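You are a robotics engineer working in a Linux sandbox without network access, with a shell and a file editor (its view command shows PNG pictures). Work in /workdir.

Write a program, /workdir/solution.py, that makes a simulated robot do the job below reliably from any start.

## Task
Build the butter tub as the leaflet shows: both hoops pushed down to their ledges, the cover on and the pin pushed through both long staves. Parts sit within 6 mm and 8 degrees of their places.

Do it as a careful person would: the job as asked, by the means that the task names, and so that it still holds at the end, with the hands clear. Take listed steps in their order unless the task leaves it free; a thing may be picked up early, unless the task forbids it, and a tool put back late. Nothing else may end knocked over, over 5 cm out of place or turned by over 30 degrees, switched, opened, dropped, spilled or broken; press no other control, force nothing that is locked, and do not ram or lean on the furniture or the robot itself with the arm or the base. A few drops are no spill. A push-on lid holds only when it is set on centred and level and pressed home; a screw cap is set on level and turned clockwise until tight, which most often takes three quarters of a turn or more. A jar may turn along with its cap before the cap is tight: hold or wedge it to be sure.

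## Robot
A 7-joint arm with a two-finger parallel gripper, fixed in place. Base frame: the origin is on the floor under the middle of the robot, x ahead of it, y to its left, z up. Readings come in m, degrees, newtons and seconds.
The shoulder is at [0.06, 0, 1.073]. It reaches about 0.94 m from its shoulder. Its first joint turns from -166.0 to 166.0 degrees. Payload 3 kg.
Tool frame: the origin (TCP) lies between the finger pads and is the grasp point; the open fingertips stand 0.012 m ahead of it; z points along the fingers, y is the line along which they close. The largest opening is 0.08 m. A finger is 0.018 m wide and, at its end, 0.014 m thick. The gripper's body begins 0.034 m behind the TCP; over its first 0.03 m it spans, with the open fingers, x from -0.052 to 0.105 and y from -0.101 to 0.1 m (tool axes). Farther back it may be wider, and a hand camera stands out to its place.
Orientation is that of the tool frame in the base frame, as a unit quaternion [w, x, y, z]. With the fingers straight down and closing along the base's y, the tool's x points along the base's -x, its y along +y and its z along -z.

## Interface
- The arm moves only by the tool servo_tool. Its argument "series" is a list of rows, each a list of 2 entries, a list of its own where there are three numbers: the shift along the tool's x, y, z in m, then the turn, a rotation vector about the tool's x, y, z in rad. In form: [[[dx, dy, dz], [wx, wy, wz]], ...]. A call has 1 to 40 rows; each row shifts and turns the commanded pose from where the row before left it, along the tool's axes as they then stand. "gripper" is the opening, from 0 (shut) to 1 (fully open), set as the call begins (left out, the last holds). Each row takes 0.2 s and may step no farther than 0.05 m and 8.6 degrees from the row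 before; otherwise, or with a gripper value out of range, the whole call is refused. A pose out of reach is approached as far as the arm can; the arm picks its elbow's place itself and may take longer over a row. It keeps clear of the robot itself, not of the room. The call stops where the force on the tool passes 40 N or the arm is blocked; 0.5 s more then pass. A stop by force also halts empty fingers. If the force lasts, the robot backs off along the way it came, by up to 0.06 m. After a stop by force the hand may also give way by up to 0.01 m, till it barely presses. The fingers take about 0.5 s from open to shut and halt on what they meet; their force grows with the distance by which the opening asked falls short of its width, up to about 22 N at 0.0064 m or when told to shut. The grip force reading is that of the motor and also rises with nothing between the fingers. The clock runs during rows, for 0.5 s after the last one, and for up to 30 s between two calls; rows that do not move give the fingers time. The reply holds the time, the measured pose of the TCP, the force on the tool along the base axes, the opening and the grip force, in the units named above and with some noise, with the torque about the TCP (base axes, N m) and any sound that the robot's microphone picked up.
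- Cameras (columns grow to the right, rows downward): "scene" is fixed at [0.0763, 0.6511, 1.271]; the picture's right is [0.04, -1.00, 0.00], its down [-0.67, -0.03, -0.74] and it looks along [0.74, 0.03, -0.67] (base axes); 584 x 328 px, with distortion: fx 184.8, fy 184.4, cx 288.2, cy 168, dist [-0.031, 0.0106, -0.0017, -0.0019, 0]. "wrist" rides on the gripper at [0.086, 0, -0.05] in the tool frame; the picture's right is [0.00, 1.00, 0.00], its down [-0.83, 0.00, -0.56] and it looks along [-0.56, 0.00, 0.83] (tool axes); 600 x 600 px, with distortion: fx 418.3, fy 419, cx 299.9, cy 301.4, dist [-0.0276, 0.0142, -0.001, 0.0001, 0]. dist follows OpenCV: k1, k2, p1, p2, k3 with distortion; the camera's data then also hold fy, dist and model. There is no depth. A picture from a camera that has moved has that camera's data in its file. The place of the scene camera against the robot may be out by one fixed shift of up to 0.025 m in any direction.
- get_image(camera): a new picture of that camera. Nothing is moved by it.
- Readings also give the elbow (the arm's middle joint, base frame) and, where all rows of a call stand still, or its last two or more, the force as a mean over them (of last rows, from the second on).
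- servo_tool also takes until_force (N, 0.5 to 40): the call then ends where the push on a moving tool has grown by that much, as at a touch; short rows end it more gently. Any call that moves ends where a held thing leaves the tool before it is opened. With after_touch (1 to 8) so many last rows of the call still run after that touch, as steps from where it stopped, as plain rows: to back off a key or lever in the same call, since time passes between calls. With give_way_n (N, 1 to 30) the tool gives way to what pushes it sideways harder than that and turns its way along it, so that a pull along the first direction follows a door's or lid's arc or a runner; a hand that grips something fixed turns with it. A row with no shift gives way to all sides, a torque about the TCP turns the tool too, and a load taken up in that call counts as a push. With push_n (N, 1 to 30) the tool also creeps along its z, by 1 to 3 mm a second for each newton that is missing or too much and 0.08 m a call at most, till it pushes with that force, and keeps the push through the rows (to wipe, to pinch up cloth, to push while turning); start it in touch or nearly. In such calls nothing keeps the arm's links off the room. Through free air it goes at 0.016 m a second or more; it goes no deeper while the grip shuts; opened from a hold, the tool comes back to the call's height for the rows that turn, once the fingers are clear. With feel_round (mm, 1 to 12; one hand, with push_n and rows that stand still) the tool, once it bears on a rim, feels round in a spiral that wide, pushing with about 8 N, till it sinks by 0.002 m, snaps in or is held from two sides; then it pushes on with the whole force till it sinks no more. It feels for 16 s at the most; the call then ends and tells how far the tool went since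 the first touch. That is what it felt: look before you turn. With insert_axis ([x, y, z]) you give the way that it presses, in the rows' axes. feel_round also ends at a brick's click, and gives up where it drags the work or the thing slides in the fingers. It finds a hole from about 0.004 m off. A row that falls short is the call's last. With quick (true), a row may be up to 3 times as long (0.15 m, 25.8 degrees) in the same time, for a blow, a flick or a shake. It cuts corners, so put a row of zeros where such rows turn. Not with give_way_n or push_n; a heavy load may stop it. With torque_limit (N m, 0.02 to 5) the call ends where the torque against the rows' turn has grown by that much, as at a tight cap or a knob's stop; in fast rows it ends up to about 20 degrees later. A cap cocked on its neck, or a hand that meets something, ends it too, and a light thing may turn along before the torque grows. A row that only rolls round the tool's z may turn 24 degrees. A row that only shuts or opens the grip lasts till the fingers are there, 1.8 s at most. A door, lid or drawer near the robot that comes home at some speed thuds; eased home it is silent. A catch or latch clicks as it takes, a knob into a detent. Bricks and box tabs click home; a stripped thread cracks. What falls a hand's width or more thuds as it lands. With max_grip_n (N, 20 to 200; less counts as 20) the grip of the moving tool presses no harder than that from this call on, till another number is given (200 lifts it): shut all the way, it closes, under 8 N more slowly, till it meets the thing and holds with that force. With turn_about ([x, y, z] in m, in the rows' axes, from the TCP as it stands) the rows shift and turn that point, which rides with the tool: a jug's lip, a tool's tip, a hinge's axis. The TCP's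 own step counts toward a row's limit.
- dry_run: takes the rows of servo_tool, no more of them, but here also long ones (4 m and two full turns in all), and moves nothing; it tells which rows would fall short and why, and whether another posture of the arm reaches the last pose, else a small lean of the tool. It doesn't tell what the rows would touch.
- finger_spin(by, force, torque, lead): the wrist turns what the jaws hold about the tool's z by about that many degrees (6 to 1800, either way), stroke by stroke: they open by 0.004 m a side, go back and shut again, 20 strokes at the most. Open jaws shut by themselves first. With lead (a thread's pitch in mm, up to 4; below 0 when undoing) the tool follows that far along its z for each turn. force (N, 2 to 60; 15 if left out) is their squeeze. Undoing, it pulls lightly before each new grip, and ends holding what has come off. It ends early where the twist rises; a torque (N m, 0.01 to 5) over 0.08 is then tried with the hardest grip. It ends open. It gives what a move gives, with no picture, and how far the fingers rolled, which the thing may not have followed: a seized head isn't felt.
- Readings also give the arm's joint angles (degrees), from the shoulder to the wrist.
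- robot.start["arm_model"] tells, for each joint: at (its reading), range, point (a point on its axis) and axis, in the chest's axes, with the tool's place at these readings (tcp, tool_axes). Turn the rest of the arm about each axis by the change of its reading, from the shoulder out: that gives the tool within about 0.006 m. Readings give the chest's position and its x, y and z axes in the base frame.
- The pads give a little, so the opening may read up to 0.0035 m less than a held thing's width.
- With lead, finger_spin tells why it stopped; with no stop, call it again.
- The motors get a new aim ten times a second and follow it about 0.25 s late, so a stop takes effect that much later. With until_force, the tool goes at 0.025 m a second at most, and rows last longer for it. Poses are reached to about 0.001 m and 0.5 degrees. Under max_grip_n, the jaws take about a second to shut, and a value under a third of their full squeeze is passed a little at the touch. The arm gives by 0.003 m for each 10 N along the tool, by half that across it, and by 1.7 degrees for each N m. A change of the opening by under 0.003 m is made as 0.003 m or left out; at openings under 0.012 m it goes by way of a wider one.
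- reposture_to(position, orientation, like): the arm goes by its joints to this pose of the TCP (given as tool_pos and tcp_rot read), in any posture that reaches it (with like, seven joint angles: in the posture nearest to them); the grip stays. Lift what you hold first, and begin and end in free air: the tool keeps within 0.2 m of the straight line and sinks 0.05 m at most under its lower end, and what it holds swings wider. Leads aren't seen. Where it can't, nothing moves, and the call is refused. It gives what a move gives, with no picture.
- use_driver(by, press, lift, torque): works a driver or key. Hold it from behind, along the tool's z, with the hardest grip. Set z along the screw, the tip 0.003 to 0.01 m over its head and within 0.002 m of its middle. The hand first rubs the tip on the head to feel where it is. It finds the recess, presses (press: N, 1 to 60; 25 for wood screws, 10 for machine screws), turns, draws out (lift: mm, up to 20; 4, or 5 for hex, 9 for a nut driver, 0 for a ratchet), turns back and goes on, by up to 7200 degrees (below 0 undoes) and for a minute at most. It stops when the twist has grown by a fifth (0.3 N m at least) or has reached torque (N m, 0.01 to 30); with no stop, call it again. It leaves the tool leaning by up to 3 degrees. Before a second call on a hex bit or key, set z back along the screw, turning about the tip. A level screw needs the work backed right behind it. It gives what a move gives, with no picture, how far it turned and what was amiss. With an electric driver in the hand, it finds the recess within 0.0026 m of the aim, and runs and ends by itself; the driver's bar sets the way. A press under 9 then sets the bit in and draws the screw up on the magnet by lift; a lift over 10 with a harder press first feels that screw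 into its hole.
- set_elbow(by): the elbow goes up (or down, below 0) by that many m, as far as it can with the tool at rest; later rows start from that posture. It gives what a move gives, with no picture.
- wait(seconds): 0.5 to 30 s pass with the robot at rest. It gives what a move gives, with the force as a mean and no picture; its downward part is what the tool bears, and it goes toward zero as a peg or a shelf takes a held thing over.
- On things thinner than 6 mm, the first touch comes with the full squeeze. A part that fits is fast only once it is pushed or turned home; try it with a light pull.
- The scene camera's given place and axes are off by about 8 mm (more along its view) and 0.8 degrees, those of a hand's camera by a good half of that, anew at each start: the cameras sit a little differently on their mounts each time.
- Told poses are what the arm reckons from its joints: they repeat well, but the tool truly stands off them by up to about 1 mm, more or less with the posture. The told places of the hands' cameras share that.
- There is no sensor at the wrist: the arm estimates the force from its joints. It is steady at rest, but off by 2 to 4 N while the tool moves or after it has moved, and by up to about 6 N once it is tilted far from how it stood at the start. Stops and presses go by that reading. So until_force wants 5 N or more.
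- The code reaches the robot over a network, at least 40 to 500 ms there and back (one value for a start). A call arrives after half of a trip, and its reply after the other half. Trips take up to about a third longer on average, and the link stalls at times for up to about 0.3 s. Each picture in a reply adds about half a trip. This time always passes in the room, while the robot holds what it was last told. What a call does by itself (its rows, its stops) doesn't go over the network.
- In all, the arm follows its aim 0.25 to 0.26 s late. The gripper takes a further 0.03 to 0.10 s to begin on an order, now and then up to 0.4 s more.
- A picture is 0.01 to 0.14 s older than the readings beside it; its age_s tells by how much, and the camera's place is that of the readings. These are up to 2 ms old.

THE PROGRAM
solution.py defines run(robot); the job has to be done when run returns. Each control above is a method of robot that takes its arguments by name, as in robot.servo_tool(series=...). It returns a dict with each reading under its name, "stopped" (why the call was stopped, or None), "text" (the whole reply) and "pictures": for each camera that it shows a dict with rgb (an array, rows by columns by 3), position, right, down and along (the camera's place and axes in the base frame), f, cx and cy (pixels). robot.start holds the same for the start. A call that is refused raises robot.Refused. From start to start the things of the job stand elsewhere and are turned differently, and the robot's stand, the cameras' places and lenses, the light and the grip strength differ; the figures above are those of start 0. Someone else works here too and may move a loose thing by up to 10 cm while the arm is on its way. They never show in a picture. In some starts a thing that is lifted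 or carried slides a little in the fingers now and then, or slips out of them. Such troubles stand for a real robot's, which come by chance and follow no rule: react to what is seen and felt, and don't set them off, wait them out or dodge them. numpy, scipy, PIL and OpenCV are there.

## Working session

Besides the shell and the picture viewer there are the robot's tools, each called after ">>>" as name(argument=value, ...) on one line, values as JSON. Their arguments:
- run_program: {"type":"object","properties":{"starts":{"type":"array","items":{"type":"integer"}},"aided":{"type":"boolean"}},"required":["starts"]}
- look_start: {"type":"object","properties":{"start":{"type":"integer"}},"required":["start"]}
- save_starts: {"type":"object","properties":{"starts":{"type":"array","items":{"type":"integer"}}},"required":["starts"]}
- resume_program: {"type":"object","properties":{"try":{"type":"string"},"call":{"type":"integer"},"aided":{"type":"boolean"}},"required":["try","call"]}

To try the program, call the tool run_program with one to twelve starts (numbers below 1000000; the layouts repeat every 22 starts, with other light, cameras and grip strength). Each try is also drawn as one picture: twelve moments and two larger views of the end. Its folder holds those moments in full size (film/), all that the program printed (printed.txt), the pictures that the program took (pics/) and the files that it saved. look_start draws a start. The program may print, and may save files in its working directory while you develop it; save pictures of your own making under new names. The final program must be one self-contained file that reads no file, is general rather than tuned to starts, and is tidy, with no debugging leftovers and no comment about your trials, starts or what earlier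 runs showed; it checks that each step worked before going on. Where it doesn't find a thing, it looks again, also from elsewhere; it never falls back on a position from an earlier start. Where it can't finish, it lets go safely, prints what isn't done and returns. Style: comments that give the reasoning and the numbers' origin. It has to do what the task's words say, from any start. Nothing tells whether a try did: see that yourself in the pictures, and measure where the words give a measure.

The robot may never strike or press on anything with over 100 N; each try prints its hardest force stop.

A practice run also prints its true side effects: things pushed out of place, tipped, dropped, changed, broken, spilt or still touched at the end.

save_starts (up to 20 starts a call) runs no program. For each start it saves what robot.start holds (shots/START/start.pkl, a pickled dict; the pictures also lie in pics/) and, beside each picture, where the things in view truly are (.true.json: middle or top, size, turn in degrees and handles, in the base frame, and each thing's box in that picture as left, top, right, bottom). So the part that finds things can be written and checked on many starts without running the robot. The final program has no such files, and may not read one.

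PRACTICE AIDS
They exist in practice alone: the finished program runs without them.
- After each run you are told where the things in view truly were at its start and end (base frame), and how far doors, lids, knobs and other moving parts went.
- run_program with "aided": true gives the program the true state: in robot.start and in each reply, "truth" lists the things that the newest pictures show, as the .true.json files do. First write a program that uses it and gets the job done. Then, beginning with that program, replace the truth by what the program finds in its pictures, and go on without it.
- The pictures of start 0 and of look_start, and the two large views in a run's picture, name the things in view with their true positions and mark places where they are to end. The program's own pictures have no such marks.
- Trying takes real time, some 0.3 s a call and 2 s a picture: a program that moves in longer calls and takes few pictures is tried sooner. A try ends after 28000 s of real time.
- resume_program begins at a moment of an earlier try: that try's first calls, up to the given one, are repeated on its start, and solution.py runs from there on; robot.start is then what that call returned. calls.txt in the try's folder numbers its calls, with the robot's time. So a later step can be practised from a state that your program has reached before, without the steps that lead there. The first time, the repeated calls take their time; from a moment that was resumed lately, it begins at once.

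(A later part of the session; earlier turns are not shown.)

```bash
cd /workdir/dev; cat src/80_grasps.py src/82_places.py
```

```text
# ------------------------------------------------------------------ grasps, and plans to move a part

PLAY = 4.5 * MM         # room between each finger and the part as the hand comes in
RELEASE = 2.5 * MM      # the same as it lets go
FINGER_ROOM, BODY_ROOM, LINK_ROOM = 1.2 * MM, 2.5 * MM, 12 * MM
STAND_OFF = 0.055
GROOVE_FLOOR, GROOVE_RADIUS = 5 * MM, 56 * MM


class Grasps:
    """Ways to hold a shape: tool poses in its frame, widths between the fingers, and what speaks against each.

    Grasps of one family differ only in depth. A shallow one is made with the fingertips on the table.
    """

    def __init__(self, T, width, cost, family, shallow):
        self.T, self.width, self.cost, self.family, self.shallow = T, width, cost, family, shallow

    def __len__(self):
        return len(self.T)

    def __getitem__(self, which):
        return Grasps(*(column[which] for column in vars(self).values()))

    def hands(self, play):
        """The hand's boxes in the tool frame for each grasp."""
        spread = np.concatenate([fingers(2.0) - fingers(0.0), 0 * HAND])
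        return hand_boxes(0.0) + spread * (opening_for(self.width, play) / 2)[:, None, None, None]


def opening_for(width, play):
    # The jaws reach openings under 12 mm only by way of a wider one.
    return np.maximum(width + 2 * play, 12.5 * MM)


def grasps_from(shape, table):
    """Grasps from rows of (TCP in mm, way in, closing line, width in mm, cost, family, shallow).

    The camera may be on either side; it should see the part's length, so that a slip can be measured.
    """
    tcp, way, closing, width, cost, family, shallow = (np.array(column * 2) for column in zip(*table))
    side = np.repeat([1, -1], len(table))
    T = pose(axes(way, side[:, None] * np.cross(closing, way)), tcp * MM)
    if shape in STAVES or shape is PIN:
        spine = apply(inv(T @ CAMERA), np.linspace(0, 2 * shape.middle[2], 16)[:, None] * UP)
        u = np.clip(spine[..., :2] / np.maximum(spine[..., 2:], 1e-3), -0.68, 0.68)
        cost = cost + 1.5 * np.exp(-norm(np.ptp(u, axis=1), axis=1) / 0.2)
    grasps = Grasps(T, width * MM, cost, 2 * family + (side > 0), shallow)
    return grasps[gaps(placed(T, HAND), shape.boxes, 0.004).min(1) > 2.5 * MM]


def edge_grasps(shape, roll):
    """The pads close on the stave's outer corners, their line turned by roll about its length.

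    They have to reach past those corners, since the bevels squeeze out of the grip.
    """
    top = shape.height / MM
    spots = [(22, 10.9, 42.1), (40, 10.9, 42.1), (67, 8, 40.2), (76, 8, 40.2), (85, 8, 40.2)]
    spots += [(z, 5.2, 38.4) for z in np.arange(108, top - 8, 14)]
    table = []
    for family, ((z, x, width), angle, side) in enumerate(product(spots, (0, 20, 35, 44, 52, 60, 70, 80, 90, 102, 115), (1, -1))):
        sin, cos = np.sin(angle * DEG), np.cos(angle * DEG)
        way = rot(2, roll) @ (side * sin, 0, -cos)
        deepest = 12 * sin + 9 * abs(cos)
        # One pad bites more than the middle and one less. Rolled by about 18 degrees,
        # the one on the inner face's side of the corner may lie flat on its bevel.
        lever = 20 * abs(np.sin(roll))
        spare = min(lever, (x - 2) * (side > 0 and abs(roll) > 11.5 * DEG) - lever)
        for least in [b for b in (1, 2, 3, 4.5, 6.5, 9) if b < deepest + spare - 1 and angle > 30] + [deepest + spare]:
            if least > 0.9:
                tcp = np.array([x, 0, z]) - (deepest + spare - least) / max(sin, 0.1) * way
                cost = 0.3 + 0.8 * np.exp(-least / 2.5) + 0.025 * min(abs(roll) / DEG, 10) + 0.005 * abs(z - 0.5 * top)
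                table.append((tcp, way, rot(2, roll)[:, 1], width * np.cos(roll), cost, family, least < 6))
    return table


def face_grasps(shape):
    """The outer pad has to cover the crown of the stave's arc, so it may be 7.5 mm off the middle at most.

    The deeper the stave is in the fingers, the farther it can slide before it falls.
    """
    top = shape.height / MM
    spots = [(top - 4, 8), (top - 8, 8), (top - 14, 8), (top - 29, 8 if top > 150 else 11), (76, 11), (32, 14)]
    spots += [(125, 8)] * (top > 150)
    table = []
    for (z, width), angle, y in product(spots, (0, 6, 12, 20, 35, 50, 65, 78, 90, 110), (-7.5, -4, 0, 4, 7.5)):
        for side in (1, -1) if angle else (1,):
            way = np.array([0, side * np.sin(angle * DEG), -np.cos(angle * DEG)])
            cost = 0.004 * y * y + 0.005 * angle + 0.003 * max(0, top - 30 - z) + np.exp((z - top) / 12)
            table.append(((width / 2, y, z), way, (1, 0, 0), width, cost, 1000 + len(table), False))
    return table


def hoop_grasps(shape):
    """The wall is pinched by its upper part, so that the rest can go over the staves."""
    table = []
    for family, lean in enumerate(np.array([0, -15, 15, -30, 30, -45, 45]) * DEG):
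        way = rot(0, lean) @ -UP
        tip = np.array([shape.radius / MM, 0, 9 + 9 * abs(np.sin(lean))])
        table.append((tip - 12 * way, way, (1, 0, 0), 5.1, 0.02 * abs(lean) / DEG, family, False))
    return table


def cover_grasps():
    table = []
    for x, lean in product((0, -12, 12, -24, 24), np.array([0, -15, 15, -30, 30, -45, 45]) * DEG):
        way = rot(1, lean) @ -UP
        tip = np.array([x, 0, 19.5 + 9 * abs(np.sin(lean))])
        table.append((tip - 12 * way, way, (0, 1, 0), 16, 0.01 * abs(x) + 0.015 * abs(lean) / DEG, len(table), False))
    return table


def pin_grasps():
    """By the head, to push it home, best with the hand leaning so that the camera looks ahead; by the shaft, to lay it elsewhere."""
    table = []
    for family, ((z, width), angle) in enumerate(product(((160, 19.8), (125, 10), (90, 10), (55, 10)), (45, 52, 60, 75, 90, 110, 130))):
        sin, cos = np.sin(angle * DEG), np.cos(angle * DEG)
        way = np.array([sin, 0, -cos])
        for bite in (3, 5, 8, 11):
            tcp = z * UP - (12 * sin + 9 * abs(cos) - bite) / sin * way
            table.append((tcp, way, (0, 1, 0), width, 0.9 * np.exp(-bite / 3) + 0.008 * abs(angle - 50), family, bite < 7))
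    return table


@lru_cache(maxsize=None)
def grasps_of(shape, rolls=()):
    if shape in STAVES:
        table = edge_grasps(shape, 0.0) + face_grasps(shape)
        for k, roll in enumerate(rolls, 1):
            table += [(*row[:5], row[5] + 2000 * k, row[6]) for row in edge_grasps(shape, roll * DEG)]
        return grasps_from(shape, table)
    return grasps_from(shape, cover_grasps() if shape is COVER else pin_grasps() if shape is PIN else hoop_grasps(shape))


def grasps_for(part):
    """A lying stave also gets grasps with a more level closing line, so that both fingers can get low.

    Far out, the hand may have to lean across the stave to reach it at all.
    """
    x, y, z = part.T[2, :3]
    if part.shape not in STAVES or abs(z) > 0.9 or abs(y) > abs(x):
        return grasps_of(part.shape)
    level = int(round(np.clip(np.arctan(y / x) / DEG, -20, 20)))
    rolls = {roll for roll in (level, level - np.sign(level) * 4, level - np.sign(level) * 8)
             if roll * level > 0 and (roll == level or abs(roll) > 3)}
    if out_from_shoulder(part.middle) > 0.76:
        rolls |= {-10, -5, 5, 10}
    return grasps_of(part.shape, tuple(sorted(rolls)))


def alike(shape, T):
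    """The poses in which the part looks the same."""
    if shape in STAVES:
        return [T]
    if shape is PIN:        # its x points down, or nearly
        T = pose(axes(T[:3, 2], (1e-3, 0, -1)), T[:3, 3])
        return [T @ pose(rot(2, angle * DEG)) for angle in (0, -25, 25, -50, 50)]
    count = 2 if shape is COVER else 24
    return [T @ pose(rot(2, 2 * np.pi * k / count)) for k in range(count)]


def hand_room(tools, hands, obstacles):
    """For each tool pose, how much more room than they need the fingers and the rest of the hand have."""
    boxes = hands @ np.swapaxes(tools[:, None, :3, :3], -1, -2)
    boxes[..., 3, :] += tools[:, None, :3, 3]
    boxes[..., 4, :] = hands[..., 4, :]
    room = gaps(boxes, obstacles, 0.016)
    return np.minimum(room[:, :6].min(1) - FINGER_ROOM, (room[:, 6:].min(1) - BODY_ROOM) / 3)


class Hold:
    """The hand on a part at one pose: the way by which it comes or goes empty, and the way that it goes laden."""

    def __init__(self, T, grasps, k, way, laden, cost, squeeze):
        self.T, self.index, self.way, self.laden, self.cost = T, k, way, laden, cost
        self.link_room = LINK_ROOM - 2 * squeeze
        self.grasp, self.width, self.shallow = grasps.T[k], grasps.width[k], grasps.shallow[k]
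        self.place = self.q_empty = self.q_laden = None

    def check(self, obstacles):
        """Find a posture from which the arm can go both ways, and add its cost."""
        tool = self.T @ self.grasp
        for q in few_postures(tool):
            ways = []
            for offsets in ([self.way], self.laden):
                stops = [tool] + [shifted(tool, offset) for offset in offsets]
                ways.append(follow(q, np.concatenate([between(a, b, 0.025, 1) for a, b in zip(stops, stops[1:])])))
            if any(way is None for way in ways):
                continue
            if gaps(link_boxes(np.concatenate([[q]] + ways)), obstacles).min() > self.link_room:
                self.q_empty, self.q_laden = ways[0][-1], ways[1][-1]
                self.cost += posture_cost(q)
                return
        self.cost = np.inf


def holds(T, grasps, play, laden, obstacles, squeeze=0.0):
    """The grasps of a part at T that leave the hand room, also on its way; laden lists offsets, the nearest first.

    Once a part is in the hand there is no choice of grasp, and the hand may squeeze by more closely.
    """
    tools, hands = T @ grasps.T, grown(grasps.hands(play), -squeeze)
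    live = np.flatnonzero((tools[:, 2, 2] < 0.1) & in_reach(tools))
    room = np.full(len(tools), -1.0)
    room[live] = hand_room(tools[live], hands[live], obstacles)
    live = np.flatnonzero(room > 0)
    live = live[np.lexsort((grasps.cost[live], grasps.family[live]))]
    live = live[np.unique(grasps.family[live], return_index=True)[1]]
    for start, end in zip([np.zeros(3)] + laden, laden):
        for share in (0.4, 1):
            live = live[hand_room(shifted(tools[live], start + share * (end - start)), hands[live], obstacles) > 0]
    found = []
    back = -tools[:, :3, 2]
    rising = unit(UP - tools[:, 2:3, 1] * tools[:, :3, 1])
    for way in (back, unit(back + rising), rising):
        along = room[live]
        for distance in (0.008, 0.02, 0.035, STAND_OFF):
            along = np.minimum(along, hand_room(shifted(tools[live], distance * way[live]), hands[live], obstacles))
        found += [Hold(T, grasps, k, STAND_OFF * way[k], laden, 0.9 * np.exp(-r / (1.3 * MM)), squeeze)
                  for k, r in zip(live, along) if r > 0]
        live = live[along <= 0]
    return found


def way_out(part, others):
    """A straight way by which the part comes free of the others, as near to straight up as can be, or None."""
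    if part.shape is PIN and clash(part, [p for p in others if p.shape is LONG]):
        return 0.16 * part.T[:3, 2]
    fixed = solid(others)
    ways = [UP] + [rot(2, a * DEG) @ rot(1, e * DEG) @ UP for e in (20, 45, 70) for a in range(0, 360, 45)]
    if abs(part.T[2, 2]) > 0.9:
        ways.insert(0, part.T[:3, 2] * np.sign(part.T[2, 2]))
    least = min(gaps(placed(part.T, part.shape.core), fixed).min(), 0) - 0.5 * MM
    for way in ways:
        steps = np.arange(3, 61, 3)[:, None] * MM * way
        if gaps(placed(shifted(part.T, steps), part.shape.core), fixed).min() > least:
            return 0.06 * way
    return None


@dataclass(eq=False)
class Place:
    """Where a part may go, and how it gets there."""

    frame: Part                 # the tub or the board
    local: np.ndarray           # the part's pose in that frame
    offsets: list               # the offsets in that frame by which it comes, the last first
    cost: float = 0.0
    name: object = None
    slack: float = 4 * MM       # how far short of its place the part may be let go
    beyond: float = 4 * MM      # how far past its place it may go in search of a touch
    force: float = 6.0          # the push at which it ends; the arm cannot feel less
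    watched: bool = False       # whether the hand stops to look at each of the offsets
    hidden: float = 0.0         # from how near its place on the part is too hidden to be measured in the fingers
    squeeze: float = 0.0        # by how much the hand's margins are cut
    lying: bool = False         # whether the part may as well be let go a little higher

    @property
    def T(self):
        return self.frame.T @ self.local

    @property
    def entry(self):
        return [self.frame.T[:3, :3] @ offset for offset in self.offsets]


def drops(shape, grasps, places, obstacles, squeeze=0.0):
    """The holds in which the hand can bring a part to one of the places and let go."""
    found = []
    for place in places:
        for T in alike(shape, shifted(place.T, place.lying * squeeze * UP)):
            for hold in holds(T, grasps, RELEASE, place.entry, obstacles, max(squeeze, place.squeeze)):
                hold.place = place
                hold.cost += place.cost
                found.append(hold)
    return found


def cheapest(sides, obstacles):
    """One hold from each list, all with the same grasp, of least cost; postures are sought only for hopeful ones."""
    def hope(hold):
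        return hold.cost + 0.1 * (hold.q_empty is None)

    groups = {}
    for k, side in enumerate(sides):
        for hold in sorted(side, key=hope):
            groups.setdefault(hold.index, [[] for _ in sides])[k].append(hold)
    groups = [group for group in groups.values() if all(group)]
    for _ in range(500 * bool(groups)):
        group = min(groups, key=lambda g: sum(hope(side[0]) for side in g))
        if any(side[0].cost == np.inf for side in group):
            break
        fresh = [side for side in group if side[0].q_empty is None]
        if not fresh:
            return [side[0] for side in group]
        fresh[0][0].check(obstacles)
        fresh[0].sort(key=hope)
    done = [[min(side, key=lambda h: np.inf if h.q_empty is None else h.cost) for side in group] for group in groups]
    done = [pair for pair in done if all(hold.q_empty is not None for hold in pair)]
    return min(done, key=total_cost, default=None)


def total_cost(plan):
    return sum(hold.cost for hold in plan) if plan else np.inf


def picks(part, others, obstacles):
    """The holds in which the hand can take the part and lift it free, and the grasps that they index."""
    lift = way_out(part, others)
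    grasps = grasps_for(part)
    found = [] if lift is None else [hold for T in alike(part.shape, part.T)
                                     for hold in holds(T, grasps, PLAY, [lift], obstacles)]
    used, indices = np.unique([hold.index for hold in found], return_inverse=True)
    grasps = grasps[used.astype(int)]
    grasps.family = np.arange(len(grasps))
< truncated lines 316-341 >
...ould slide the tub.
    """
    turn = k * 36 * DEG
    local = pose(rot(2, turn + along / GROOVE_RADIUS)) @ pose(p=(GROOVE_RADIUS, 0, GROOVE_FLOOR))
    local = local @ nudged(np.eye(4), np.array([7, 0, 12]) * MM, np.array([0, 0, 0, -aside, out, 0]) * DEG)
    outside = 0.08 * UP + 0.016 * level_dir(turn)
    return Place(scene.tub, local, [0.028 * UP, outside, outside + 0.01 * UP], 0.05 * out, name=k)


def groove_places(scene, k):
    """A stave that leans outward rights itself when let go; one that leans inward may stay so.

    It goes midway between two neighbours, and keeps 0.9 of the joint's 1.4 mm from a single one.
    Next to a long stave, a lean out and away from it makes room for the hand's body.
    """
    offsets = {side: apply(inv(groove_place(scene, j).T) @ scene.built[j].T, 0.1 * UP)[1]
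               for side, j in ((-1, (k - 1) % 10), (1, (k + 1) % 10)) if j in scene.built}
    along = (np.mean(list(offsets.values())) if len(offsets) == 2
             else sum(side * min(0, side * offset + 0.5 * MM) for side, offset in offsets.items()))
    away = {1: 1, 4: -1}.get(k % 5)
    return [groove_place(scene, k, 0.7, 0, along)] + ([groove_place(scene, k, 2, away, along)] if away and len(offsets) < 2 else [])


def final_places(scene, shape):
    """Where a hoop, the cover or the pin is let go. The tub slides before the arm feels a level push, so their way in is watched."""
    def on_long_staves(*point):
        return [apply(inv(scene.tub.T) @ scene.built[k].T, np.array(point) * MM) for k in (0, 5)]

    if shape is PIN:
        # Along the line between the two holes, till the head is 1.5 mm from the stave.
        # The tip meets them 143 and 27 mm before that. The hand looks just past each, so that a miss hardly moves the tub.
        near, far = on_long_staves(8, 0, HOLE_HEIGHT / MM)
        back = unit(near - far)
        return [Place(scene.tub, pose(axes(back, -UP), near - 0.1435 * back), [d * MM * back for d in (11, 21, 40, 85, 125, 137, 158)],
                      name=shape, slack=3 * MM, beyond=0, watched=True, hidden=0.06)]
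    shorts = np.mean([apply(inv(scene.tub.T) @ scene.built[k].T, SHORT.height * UP) for k in range(10)], 0) * [1, 1, 0]
    tops = on_long_staves(0, 0, LONG.height / MM)
    R = axes(UP, tops[0] - tops[1])
    if shape is COVER:
        # From above, its flats would catch on the long staves, which leave them under 1 mm. So it comes from the side, 6 mm over
        # the short staves, where its round rim leads it in. The flats meet the long staves 51 mm before the middle.
        over = (np.mean(on_long_staves(0, 0, 143), 0) - shorts) * [1, 1, 0] + 0.014 * UP
        ways = [[over + R @ (0, side * y * MM, z * MM) for y, z in ((0, 0), (42, 0), (68, 0), (68, 30))] for side in (-1, 1)]
        return [Place(scene.tub, pose(R, shorts + HOME[COVER] * UP), way, name=shape, slack=3 * MM, beyond=7 * MM, force=15, watched=True)
                for way in ways]
    # A hoop is led over the short staves till the inner finger is about to meet them.
    end = SHORT_TOP - 6 * MM
    way = [np.mean(tops, 0) * [1, 1, 0] - shorts + (LONG_TOP + height - end) * UP for height in (-0.014, 0.012)]
    return [Place(scene.tub, pose(R, shorts + end * UP), way, name=shape, slack=3 * MM, beyond=0, watched=True)]


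def pushing_way(scene, shape, sides):
    """A posture over a hoop and the tool's poses down to its ledge, from the first of these sides that has room; or None.

    The shut fingers lie along the hoop, with their inner edge 3.6 mm in from its rim and so 1 mm off
    the staves. The hand leans out so that its body clears them too.
    """
    obstacles = scene.obstacles(*(p for p in scene.built.values() if p.shape is not LONG))
    for side, lean in product(sides, np.array([15, 22]) * DEG):
        R = axes((-np.sin(lean), 0, -np.cos(lean)), (1, 0, 0))
        edge = np.array([shape.radius - 1.35 * MM, 0, HOME[shape] + 0.017 + 3.6 * MM * np.tan(lean)])
        home = scene.tub.T @ pose(rot(2, side * DEG)) @ pose(R, edge - R @ (-9 * MM, 0, 12 * MM))
        above = shifted(home, (SHORT_TOP + 0.035 - edge[2]) * UP)
        way = between(above, shifted(home, -7 * MM * UP), 0.015, 1)
        if gaps(placed(way, hand_boxes(0.0)), obstacles).min() > 2 * MM:
            for q in few_postures(above):
                down = follow(q, way)
                if down is not None and gaps(link_boxes(down), obstacles).min() > LINK_ROOM:
                    return q, above, home
    return None


def place_of(scene, part):
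    """The name of the place that a part is in, or None. A hoop has its place once it is round the long staves."""
    shape, T = part.shape, inv(scene.tub.T) @ part.T
    if shape in STAVES:
        k = int(round(heading(T[:3, 3]) / (36 * DEG))) % 10
        there = close_to(part.T, groove_place(scene, k).T, 5 * MM, 7 * DEG)
        return k if there and shape is stave_for(k) else None
    if shape is PIN:
        ends = apply(T, [(0, 0, 0), (0, 0, 0.145)]) - (GROOVE_FLOOR + HOLE_HEIGHT) * UP
        there = norm(ends[:, 1:], axis=1).max() < 0.01 and abs(ends[1, 0] - 0.064) < 5 * MM and ends[0, 0] < -0.07
    elif shape is COVER:
        there = norm(T[:3, 3] - HOME[shape] * UP) < 4 * MM and T[2, 2] > np.cos(4 * DEG)
    else:
        there = norm(T[:2, 3]) < 0.012 and HOME[shape] - 0.01 < T[2, 3] < LONG_TOP - 0.005 and T[2, 2] > np.cos(20 * DEG)
    return shape if there else None


def finished_tub(scene):
    """The boxes of all ten staves in their places."""
    return boxes_of([Part(stave_for(k), groove_place(scene, k).T) for k in range(10)])


def is_free(place, part, scene, margin):
    """Whether the loose parts leave room for this part in the place and on its way in."""
    others = np.concatenate([scene.clutter, boxes_of([p for p in scene.loose if p is not part])])
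    poses = shifted(place.T, np.array([np.zeros(3)] + place.entry))
    return gaps(placed(poses, part.shape.boxes), others).min() > margin


def slot_places(scene, part):
    """The free slots of the racks: a stave stands in one while the hand takes a new grip.

    It is hardly pressed down there, since that would squeeze it out of a shallow grip.
    """
    places = [Place(scene.board, pose(rot(2, turn), (x * MM, y * MM, 0)) @ pose(p=(-7 * MM, 0, 0)), [0.045 * UP], 1.0, beyond=MM)
              for x, y, turn in product(RACK_SLOTS, RACK_ROWS, (0, np.pi))]
    places = [place for place in places if is_free(place, part, scene, 7 * MM)]
    lying = [p.middle for p in scene.loose if p is not part and p.shape in STAVES and p.T[2, 2] < 0.9]
    for place in places:        # a stave that stands is in the way of those that lie near
        place.cost += sum(0.15 * np.exp(-norm((middle - place.T[:3, 3])[:2]) / 0.08) for middle in lying)
        place.cost += 6 * max(0, out_from_shoulder(place.T[:3, 3]) - 0.66)
        place.cost += 0.3 * (place.local[1, 3] < -0.1)      # what slips over the front rack may bounce off the table
        place.cost += sum(norm(miss - place.T[:3, 3]) < 0.03 for miss in scene.misses)
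    return places


def resting(shape, flat_down=True):
    """The pose of a part that lies on the plane z = 0 with its middle over the origin and its length along x."""
    if shape is PIN:                            # on its head and its tip
        R, support = rot(1, 88 * DEG), (9.9, 0, 145)
    elif shape in STAVES and flat_down:
        R, support = axes((1, 0, 0), UP), (0, 0, 0)
    elif shape in STAVES:                       # on its thickest step and its top
        R, support = rot(1, 90 * DEG + np.arctan(6 * MM / (shape.height - 0.057))), (14, 0, 52)
    else:
        R, support = np.eye(3), (0, 0, 0)
    return pose(R, -np.r_[(R @ shape.middle)[:2], (R @ support)[2] * MM])


def lying_places(scene, part, avoid=()):
    """Roomy places to lay a part on the board, in good reach, clear of the tub and far from the points to avoid."""
    shape, board = part.shape, scene.board
    x, y = np.meshgrid(np.arange(-0.41, 0.42, 0.025), np.arange(-0.2, 0.11, 0.025))
    spots = np.c_[x.ravel(), y.ravel(), 0 * x.ravel()]
    spots = spots[norm(spots - apply(inv(board.T), scene.tub.T[:3, 3]), axis=1) > 0.15]
    others = np.concatenate([scene.clutter, board.boxes[1:], boxes_of(scene.parts(part, board)), finished_tub(scene)])
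    reach = out_from_shoulder(apply(board.T, spots))
    base = 2 * np.abs(reach - 0.55) + 8 * np.maximum(0, 0.43 - reach)
    for point in [*avoid, *scene.misses]:
        base += np.exp(-norm((apply(board.T, spots) - point)[:, :2], axis=1) / 0.08)
    places = []
    turns = np.arange(1 if shape in HOOPS else 12) * 30 * DEG
    for flat_down, turn in product((True, False)[:1 + (shape in STAVES)], turns):
        local = pose(rot(2, turn), spots) @ resting(shape, flat_down)
        room = gaps(placed(board.T @ local, shape.boxes), others, 0.045).min(1)
        on_board = within(apply(local, shape.points[::5]), BOARD_AREA, -6 * MM).all(1)
        cost = np.where(on_board & (room > 7 * MM), base + 20 * (0.045 - room), np.inf)
        for _ in range(2):
            k = cost.argmin()
            if cost[k] < np.inf:
                places.append(Place(board, local[k], [0.05 * UP], 2 + cost[k], slack=0.015, lying=True))
                cost[norm(spots - spots[k], axis=1) < 0.08] = np.inf
    return sorted(places, key=lambda place: place.cost)


def slides(scene, part):
    """Level slides that bring a lying part to where the fingers have room beside it, the shortest first.

    Each is the run of motions on its way, the pose in which the part should come to lie, and whether it sinks on the way.
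    """
    shape, board = part.shape, scene.board
    lie = resting(shape, part.T[2, 0] > 0)
    length = 0 if shape is COVER else 2
    yaw = heading(board.T[:3, :3].T @ part.T[:3, length])
    steps = [np.zeros(3)] + [d * MM * level_dir(a) for d in (12, 24, 38, 55, 80, 115, 160, 220)
                             for a in np.r_[np.arange(0, 360, 22.5 if d < 50 else 11.25) * DEG, yaw, yaw + np.pi]]
    # The part turns evenly on its way, or mostly at the end, where it may have more room.
    turns = [(0, 1)] + [(sign * a * DEG, lag) for a in (10, 22, 38, 55, 72, 90) for sign in (-1, 1) for lag in (1, 3)]
    steps, (turns, lags) = np.repeat(steps, len(turns), 0), np.tile(turns, (len(steps), 1)).T
    spots = apply(inv(board.T), part.middle) * [1, 1, 0] + steps
    ends = pose(rot(2, yaw + turns), spots) @ lie
    rim = apply(ends, shape.points[::5])
    # It has to end with its middle well on the board, or wholly on the table.
    on_board = within(spots, BOARD_AREA, 0.024) & (part.middle[2] > board.T[2, 3] + 2 * MM)
    on_table = ~within(rim, BOARD_AREA, -2 * MM).any(1) & within(rim, TABLE_AREA).all(1)
    ends = board.T @ shifted(ends, -BOARD_THICKNESS * on_table[:, None] * UP)
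    others = scene.parts(part)
    standing = np.concatenate([scene.clutter, boxes_of([p for p in others if p is not board]), board.boxes[1:]])
    live = np.flatnonzero(on_board | on_table)
    live = live[gaps(placed(ends[live], shape.boxes), standing).min(1) > MM]

    def motions(which, share):
        R = rot(2, share ** lags[which] * turns[which])
        shift = (1 - (1 - share) ** lags[which])[..., None] * steps[which]
        return pose(R, part.middle - R @ part.middle + shift @ board.T[:3, :3].T)

    fixed = np.concatenate([solid(others), scene.tub.boxes])
    least = min(gaps(placed(part.T, shape.core), fixed).min() - 0.7 * MM, MM)
    for share in (0.1, 0.2, 0.35, 0.5, 0.65, 0.8, 0.9, 1):
        live = live[gaps(placed(motions(live, share) @ part.T, shape.core), fixed).min(1) > least]
    # The room for the fingers beside the best few places along its length.
    sides = np.array([box((x - 11, x + 11), (side * 24, side * 45), (3, 40))
                      for x in np.linspace(-0.7, 0.7, 5) * shape.size / MM for side in (-1, 1)])
    frames = board.T @ pose(rot(2, yaw + turns[live]), spots[live] - BOARD_THICKNESS * on_table[live, None] * UP)
    room = gaps(placed(frames, sides), np.concatenate([standing, board.boxes[:1]]), 0.02)
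    room = np.sort(room.reshape(len(live), 5, 2).min(2), 1)[:, -3:]
    # The hand can lean along the part, so one that points at the robot may lie 0.1 m farther out.
    outward = (frames[:, :3, 3] - SHOULDER) * [1, 1, 0]
    reach = norm(outward, axis=1) - 0.1 * np.abs(dot(unit(outward), frames[:, :3, 0]))
    cost = (norm(steps[live], axis=1) / 0.1 + np.abs(turns[live]) / (50 * DEG) + 0.15 * lags[live] + 0.5 * (room < 2 * MM).sum(1)
            + 6 * np.maximum(0, reach - 0.64) + 60 * np.maximum(0, reach - 0.77))
    for k in live[np.argsort(np.where(room[:, -1] > 2 * MM, cost, np.inf))[:(room[:, -1] > 2 * MM).sum()]]:
        yield motions(k, np.linspace(0, 1, 13)), ends[k], abs(apply(ends[k], shape.middle)[2] - part.middle[2]) > 2 * MM


def finger_path(scene, part, motions):
    """A posture over the part and the tool's poses by which the shut fingertips press on it and slide it; or None."""
    shape = part.shape
    # Three points to press on; for a stave also some nearer its ends, in case the hand has no room at those.
    if shape in STAVES and part.T[2, 0] > 0:
        points = [(14, 0, 30), (11, 0, 75), (8, 0, shape.height / MM - 17), (14, 0, 10)]
    elif shape in STAVES:                       # between the two places on which it rests
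        points = [(0, 0, z) for z in (*np.linspace(66, shape.height / MM - 22, 3), 45, shape.height / MM - 8)]
    else:
        points = [(x, 0, 32) for x in (-22, 0, 22)] if shape is COVER else [(0, 0, z) for z in (40, 90, 158)]
    points = apply(part.T, np.array(points) * MM) + (np.outer((5, 5, 9.9), UP) * MM if shape is PIN else 0)
    length = unit(part.T[:3, 0 if shape is COVER else 2] * [1, 1, 0])
    # Pressed where it moves the most, the part turns with the fingers.
    turning = abs(to_rotvec(motions[-1, :3, :3])[2]) > DEG
    order = np.argsort(-norm(apply(motions[-1], points) - points, axis=1)[:3]) if turning else (1, 0, 2)
    tool, obstacles = hand_boxes(0.0), scene.obstacles(part)
    leans, turns = (0, 18, -18, 32, -32, 44, -44), (0, 180, 90, 270, 45, 135, 225, 315)
    for lean, point, across in [*product(leans, points[list(order)], turns), *product(leans, points[3:], turns)]:
        closing = rot(2, across * DEG) @ length
        way = from_rotvec(lean * DEG * closing) @ -UP
        side = np.cross(closing, way)
        path = motions @ pose(axes(way, side), point - 0.012 * way + 9 * MM * np.sign(np.round(side[2], 3)) * side)
        above = shifted(path[0], 0.04 * UP)
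        poses = np.concatenate([between(above, path[0], 0.02, 1), path, [shifted(path[-1], 0.04 * UP)]])
        if in_reach(poses).all() and gaps(placed(poses, tool), obstacles).min() > 1.5 * MM:
            for q in few_postures(above):
                run = follow(q, poses)
                if run is not None and gaps(link_boxes(run), obstacles).min() > LINK_ROOM:
                    return q, path
    return None
```

```bash
cd /workdir/dev; cat src/84_plans.py
```

```text
# ------------------------------------------------------------------ choosing the next move


class Move:
    """A part to be carried by a plan (the holds to take it and to set it down), or to be slid by a run of motions."""

    def __init__(self, part, plan=None, motions=None, end=None, sinks=False):
        self.part, self.plan, self.motions, self.sinks = part, plan, motions, sinks
        self.end = plan[-1].T if plan else end


@contextmanager
def supposing(part, T):
    actual, part.T = part.T, T
    try:
        yield
    finally:
        part.T = actual


def carry(scene, part, places, then=None, extra=NO_BOXES):
    """The best move of the part to one of the places after which then() holds. With places None, any way to take it."""
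    obstacles = np.concatenate([scene.obstacles(part), extra])
    starts, grasps = picks(part, scene.parts(part), obstacles)
    if not starts or places is None:
        plan = cheapest([starts], obstacles)
        return plan and Move(part, plan)
    ends = drops(part.shape, grasps, places() if callable(places) else places, obstacles)
    for _ in range(5):
        plan = cheapest([starts, ends], obstacles)
        if not plan:
            break
        with supposing(part, plan[1].T):
            good = then is None or then()
        laden = np.concatenate([hand_boxes(plan[0].width), placed(inv(plan[0].grasp), part.shape.boxes)])
        if good and route(plan[0].q_laden, plan[1].q_laden, laden, obstacles) is not None:
            return Move(part, plan)
        ends = [hold for hold in ends if not close_to(hold.T, plan[1].T, 0.02, 20 * DEG)]
    return None


def slide(scene, part, then):
    """The shortest slide of a lying part after which then() holds."""
    if part.shape in HOOPS or (part.shape is not COVER and abs(part.T[2, 2]) > 0.5):
        return None
    refused = list(part.slides)
    for motions, end, sinks in slides(scene, part):
        if len(refused) > 60:
            break
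        if not any(close_to(end, T, 0.015, 14 * DEG) for T in refused):
            with supposing(part, end):
                good = then()
            if good and finger_path(scene, part, motions):
                return Move(part, motions=motions, end=end, sinks=sinks)
            refused.append(end)
    return None


def stations(scene, part):
    """Where a part can wait: a stave in a slot, the others on the board."""
    return slot_places(scene, part) if part.shape in STAVES else lying_places(scene, part)


def first(moves):
    return next(filter(None, moves), None)


def uppermost(parts):
    return sorted(parts, key=lambda p: 0.02 * len(p.failed) - p.middle[2])


def moves_toward(scene, parts, goals):
    """Ever longer ways to bring one of the parts to a goal; the first move of each, or None."""
    def ready(part):
        return carry(scene, part, goals)

    def nearly_ready(part):
        return carry(scene, part, lambda: goals + stations(scene, part))

    for part in parts:
        yield ready(part)
    for part in parts:
        yield carry(scene, part, lambda: stations(scene, part), lambda: ready(part))
    for part in (p for p in parts if p.shape in STAVES and not nearly_ready(p)):
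        yield carry(scene, part, lambda: lying_places(scene, part), lambda: nearly_ready(part))


def set_aside(scene, part, avoid, then=None):
    """A move that takes a part well away from a point."""
    def away(places):
        for place in places:
            place.cost += 2 * np.exp(-norm((place.T[:3, 3] - avoid)[:2]) / 0.12)
        return [place for place in places if norm((apply(place.T, part.shape.middle) - part.middle)[:2]) > 0.03]

    return ((part.shape in STAVES and carry(scene, part, lambda: away(slot_places(scene, part)), then))
            or carry(scene, part, lambda: away(lying_places(scene, part, [avoid])), then))


def neighbours(scene, part, reach=0.14):
    """The loose parts round a part, the nearest first; those that were moved before come later."""
    near = [(gaps(part.boxes, other.boxes, reach).min(), other) for other in scene.loose if other is not part]
    return [other for gap, other in sorted(near, key=lambda n: n[0] + 0.04 * n[1].shoves)
            if gap < reach and other.shoves < 3]


def shove(scene, other, part, then=None):
    move = set_aside(scene, other, part.middle, then)
    other.shoves += bool(move)
    return move


def making_room(scene, part, wanted):
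    """A move for a neighbour without which wanted() would find a move for the part."""
    for other in neighbours(scene, part)[:4]:
        with supposing(other, shifted(other.T, UP)):
            helps = wanted()
        move = helps and shove(scene, other, part, wanted)
        if move:
            return move
    return None


def moves_to_free(scene, parts):
    """Moves that let the hand get at one of the parts: by sliding it, or by taking its neighbours away."""
    def freeing_slide(part):
        return slide(scene, part, lambda: carry(scene, part, None))

    shut_in = [part for part in parts if not carry(scene, part, None)] or parts
    for part in shut_in:
        yield making_room(scene, part, partial(carry, scene, part, None))
    for part in shut_in:
        for other in neighbours(scene, part, 2 * MM):
            if other.middle[2] > part.middle[2]:
                yield shove(scene, other, part)
        yield freeing_slide(part)
    for part in shut_in:
        yield making_room(scene, part, partial(freeing_slide, part))
    for part in shut_in:
        for other in neighbours(scene, part):
            if other.middle[2] > scene.floor + 0.04 or other in neighbours(scene, part, 0.04):
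                yield shove(scene, other, part)
    for part in shut_in:
        for other in neighbours(scene, part, 0.05):
            yield freeing_slide(other)


def next_move(scene, shape, goals):
    """The next move toward one of the goals, or None. Where the hand has no room there, it is made, or the margins are cut."""
    def has_room(*without):
        obstacles = scene.obstacles(*without)
        return cheapest([drops(shape, grasps_of(shape), goals, obstacles)], obstacles)

    parts = uppermost(p for p in scene.loose if p.shape is shape)
    move = first(moves_toward(scene, parts, goals))
    if not move and not has_room():
        if has_room(*scene.loose):
            return first(set_aside(scene, other, scene.tub.middle, has_room) for other in neighbours(scene, scene.tub, 0.2))
        for goal in goals:
            goal.squeeze = 2.5 * MM
        move = first(moves_toward(scene, parts, goals))
    return move or first(moves_to_free(scene, parts))


def clearing_move(scene):
    """A move for a part that the tub's staves would touch, or would shut in, while there is still room to get at it."""
    tub = finished_tub(scene)

    def stays_free(part):
        return gaps(part.boxes, tub).min() > 0.025 and carry(scene, part, None, extra=tub)

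    def way_clear(part, near):
        then = partial(stays_free, part)
        return set_aside(scene, part, scene.tub.middle, then) or (near and slide(scene, part, then))

    for part in uppermost(p for p in scene.loose if p.shoves < 3):
        gap = gaps(part.boxes, tub, 0.15).min()
        if gap < 0.15 and not stays_free(part):
            move = way_clear(part, gap < 0.05)
            part.shoves += bool(move)
            move = move or (gap < 0.05 and making_room(scene, part, partial(way_clear, part, True)))
            if move:
                return move
    return None
```

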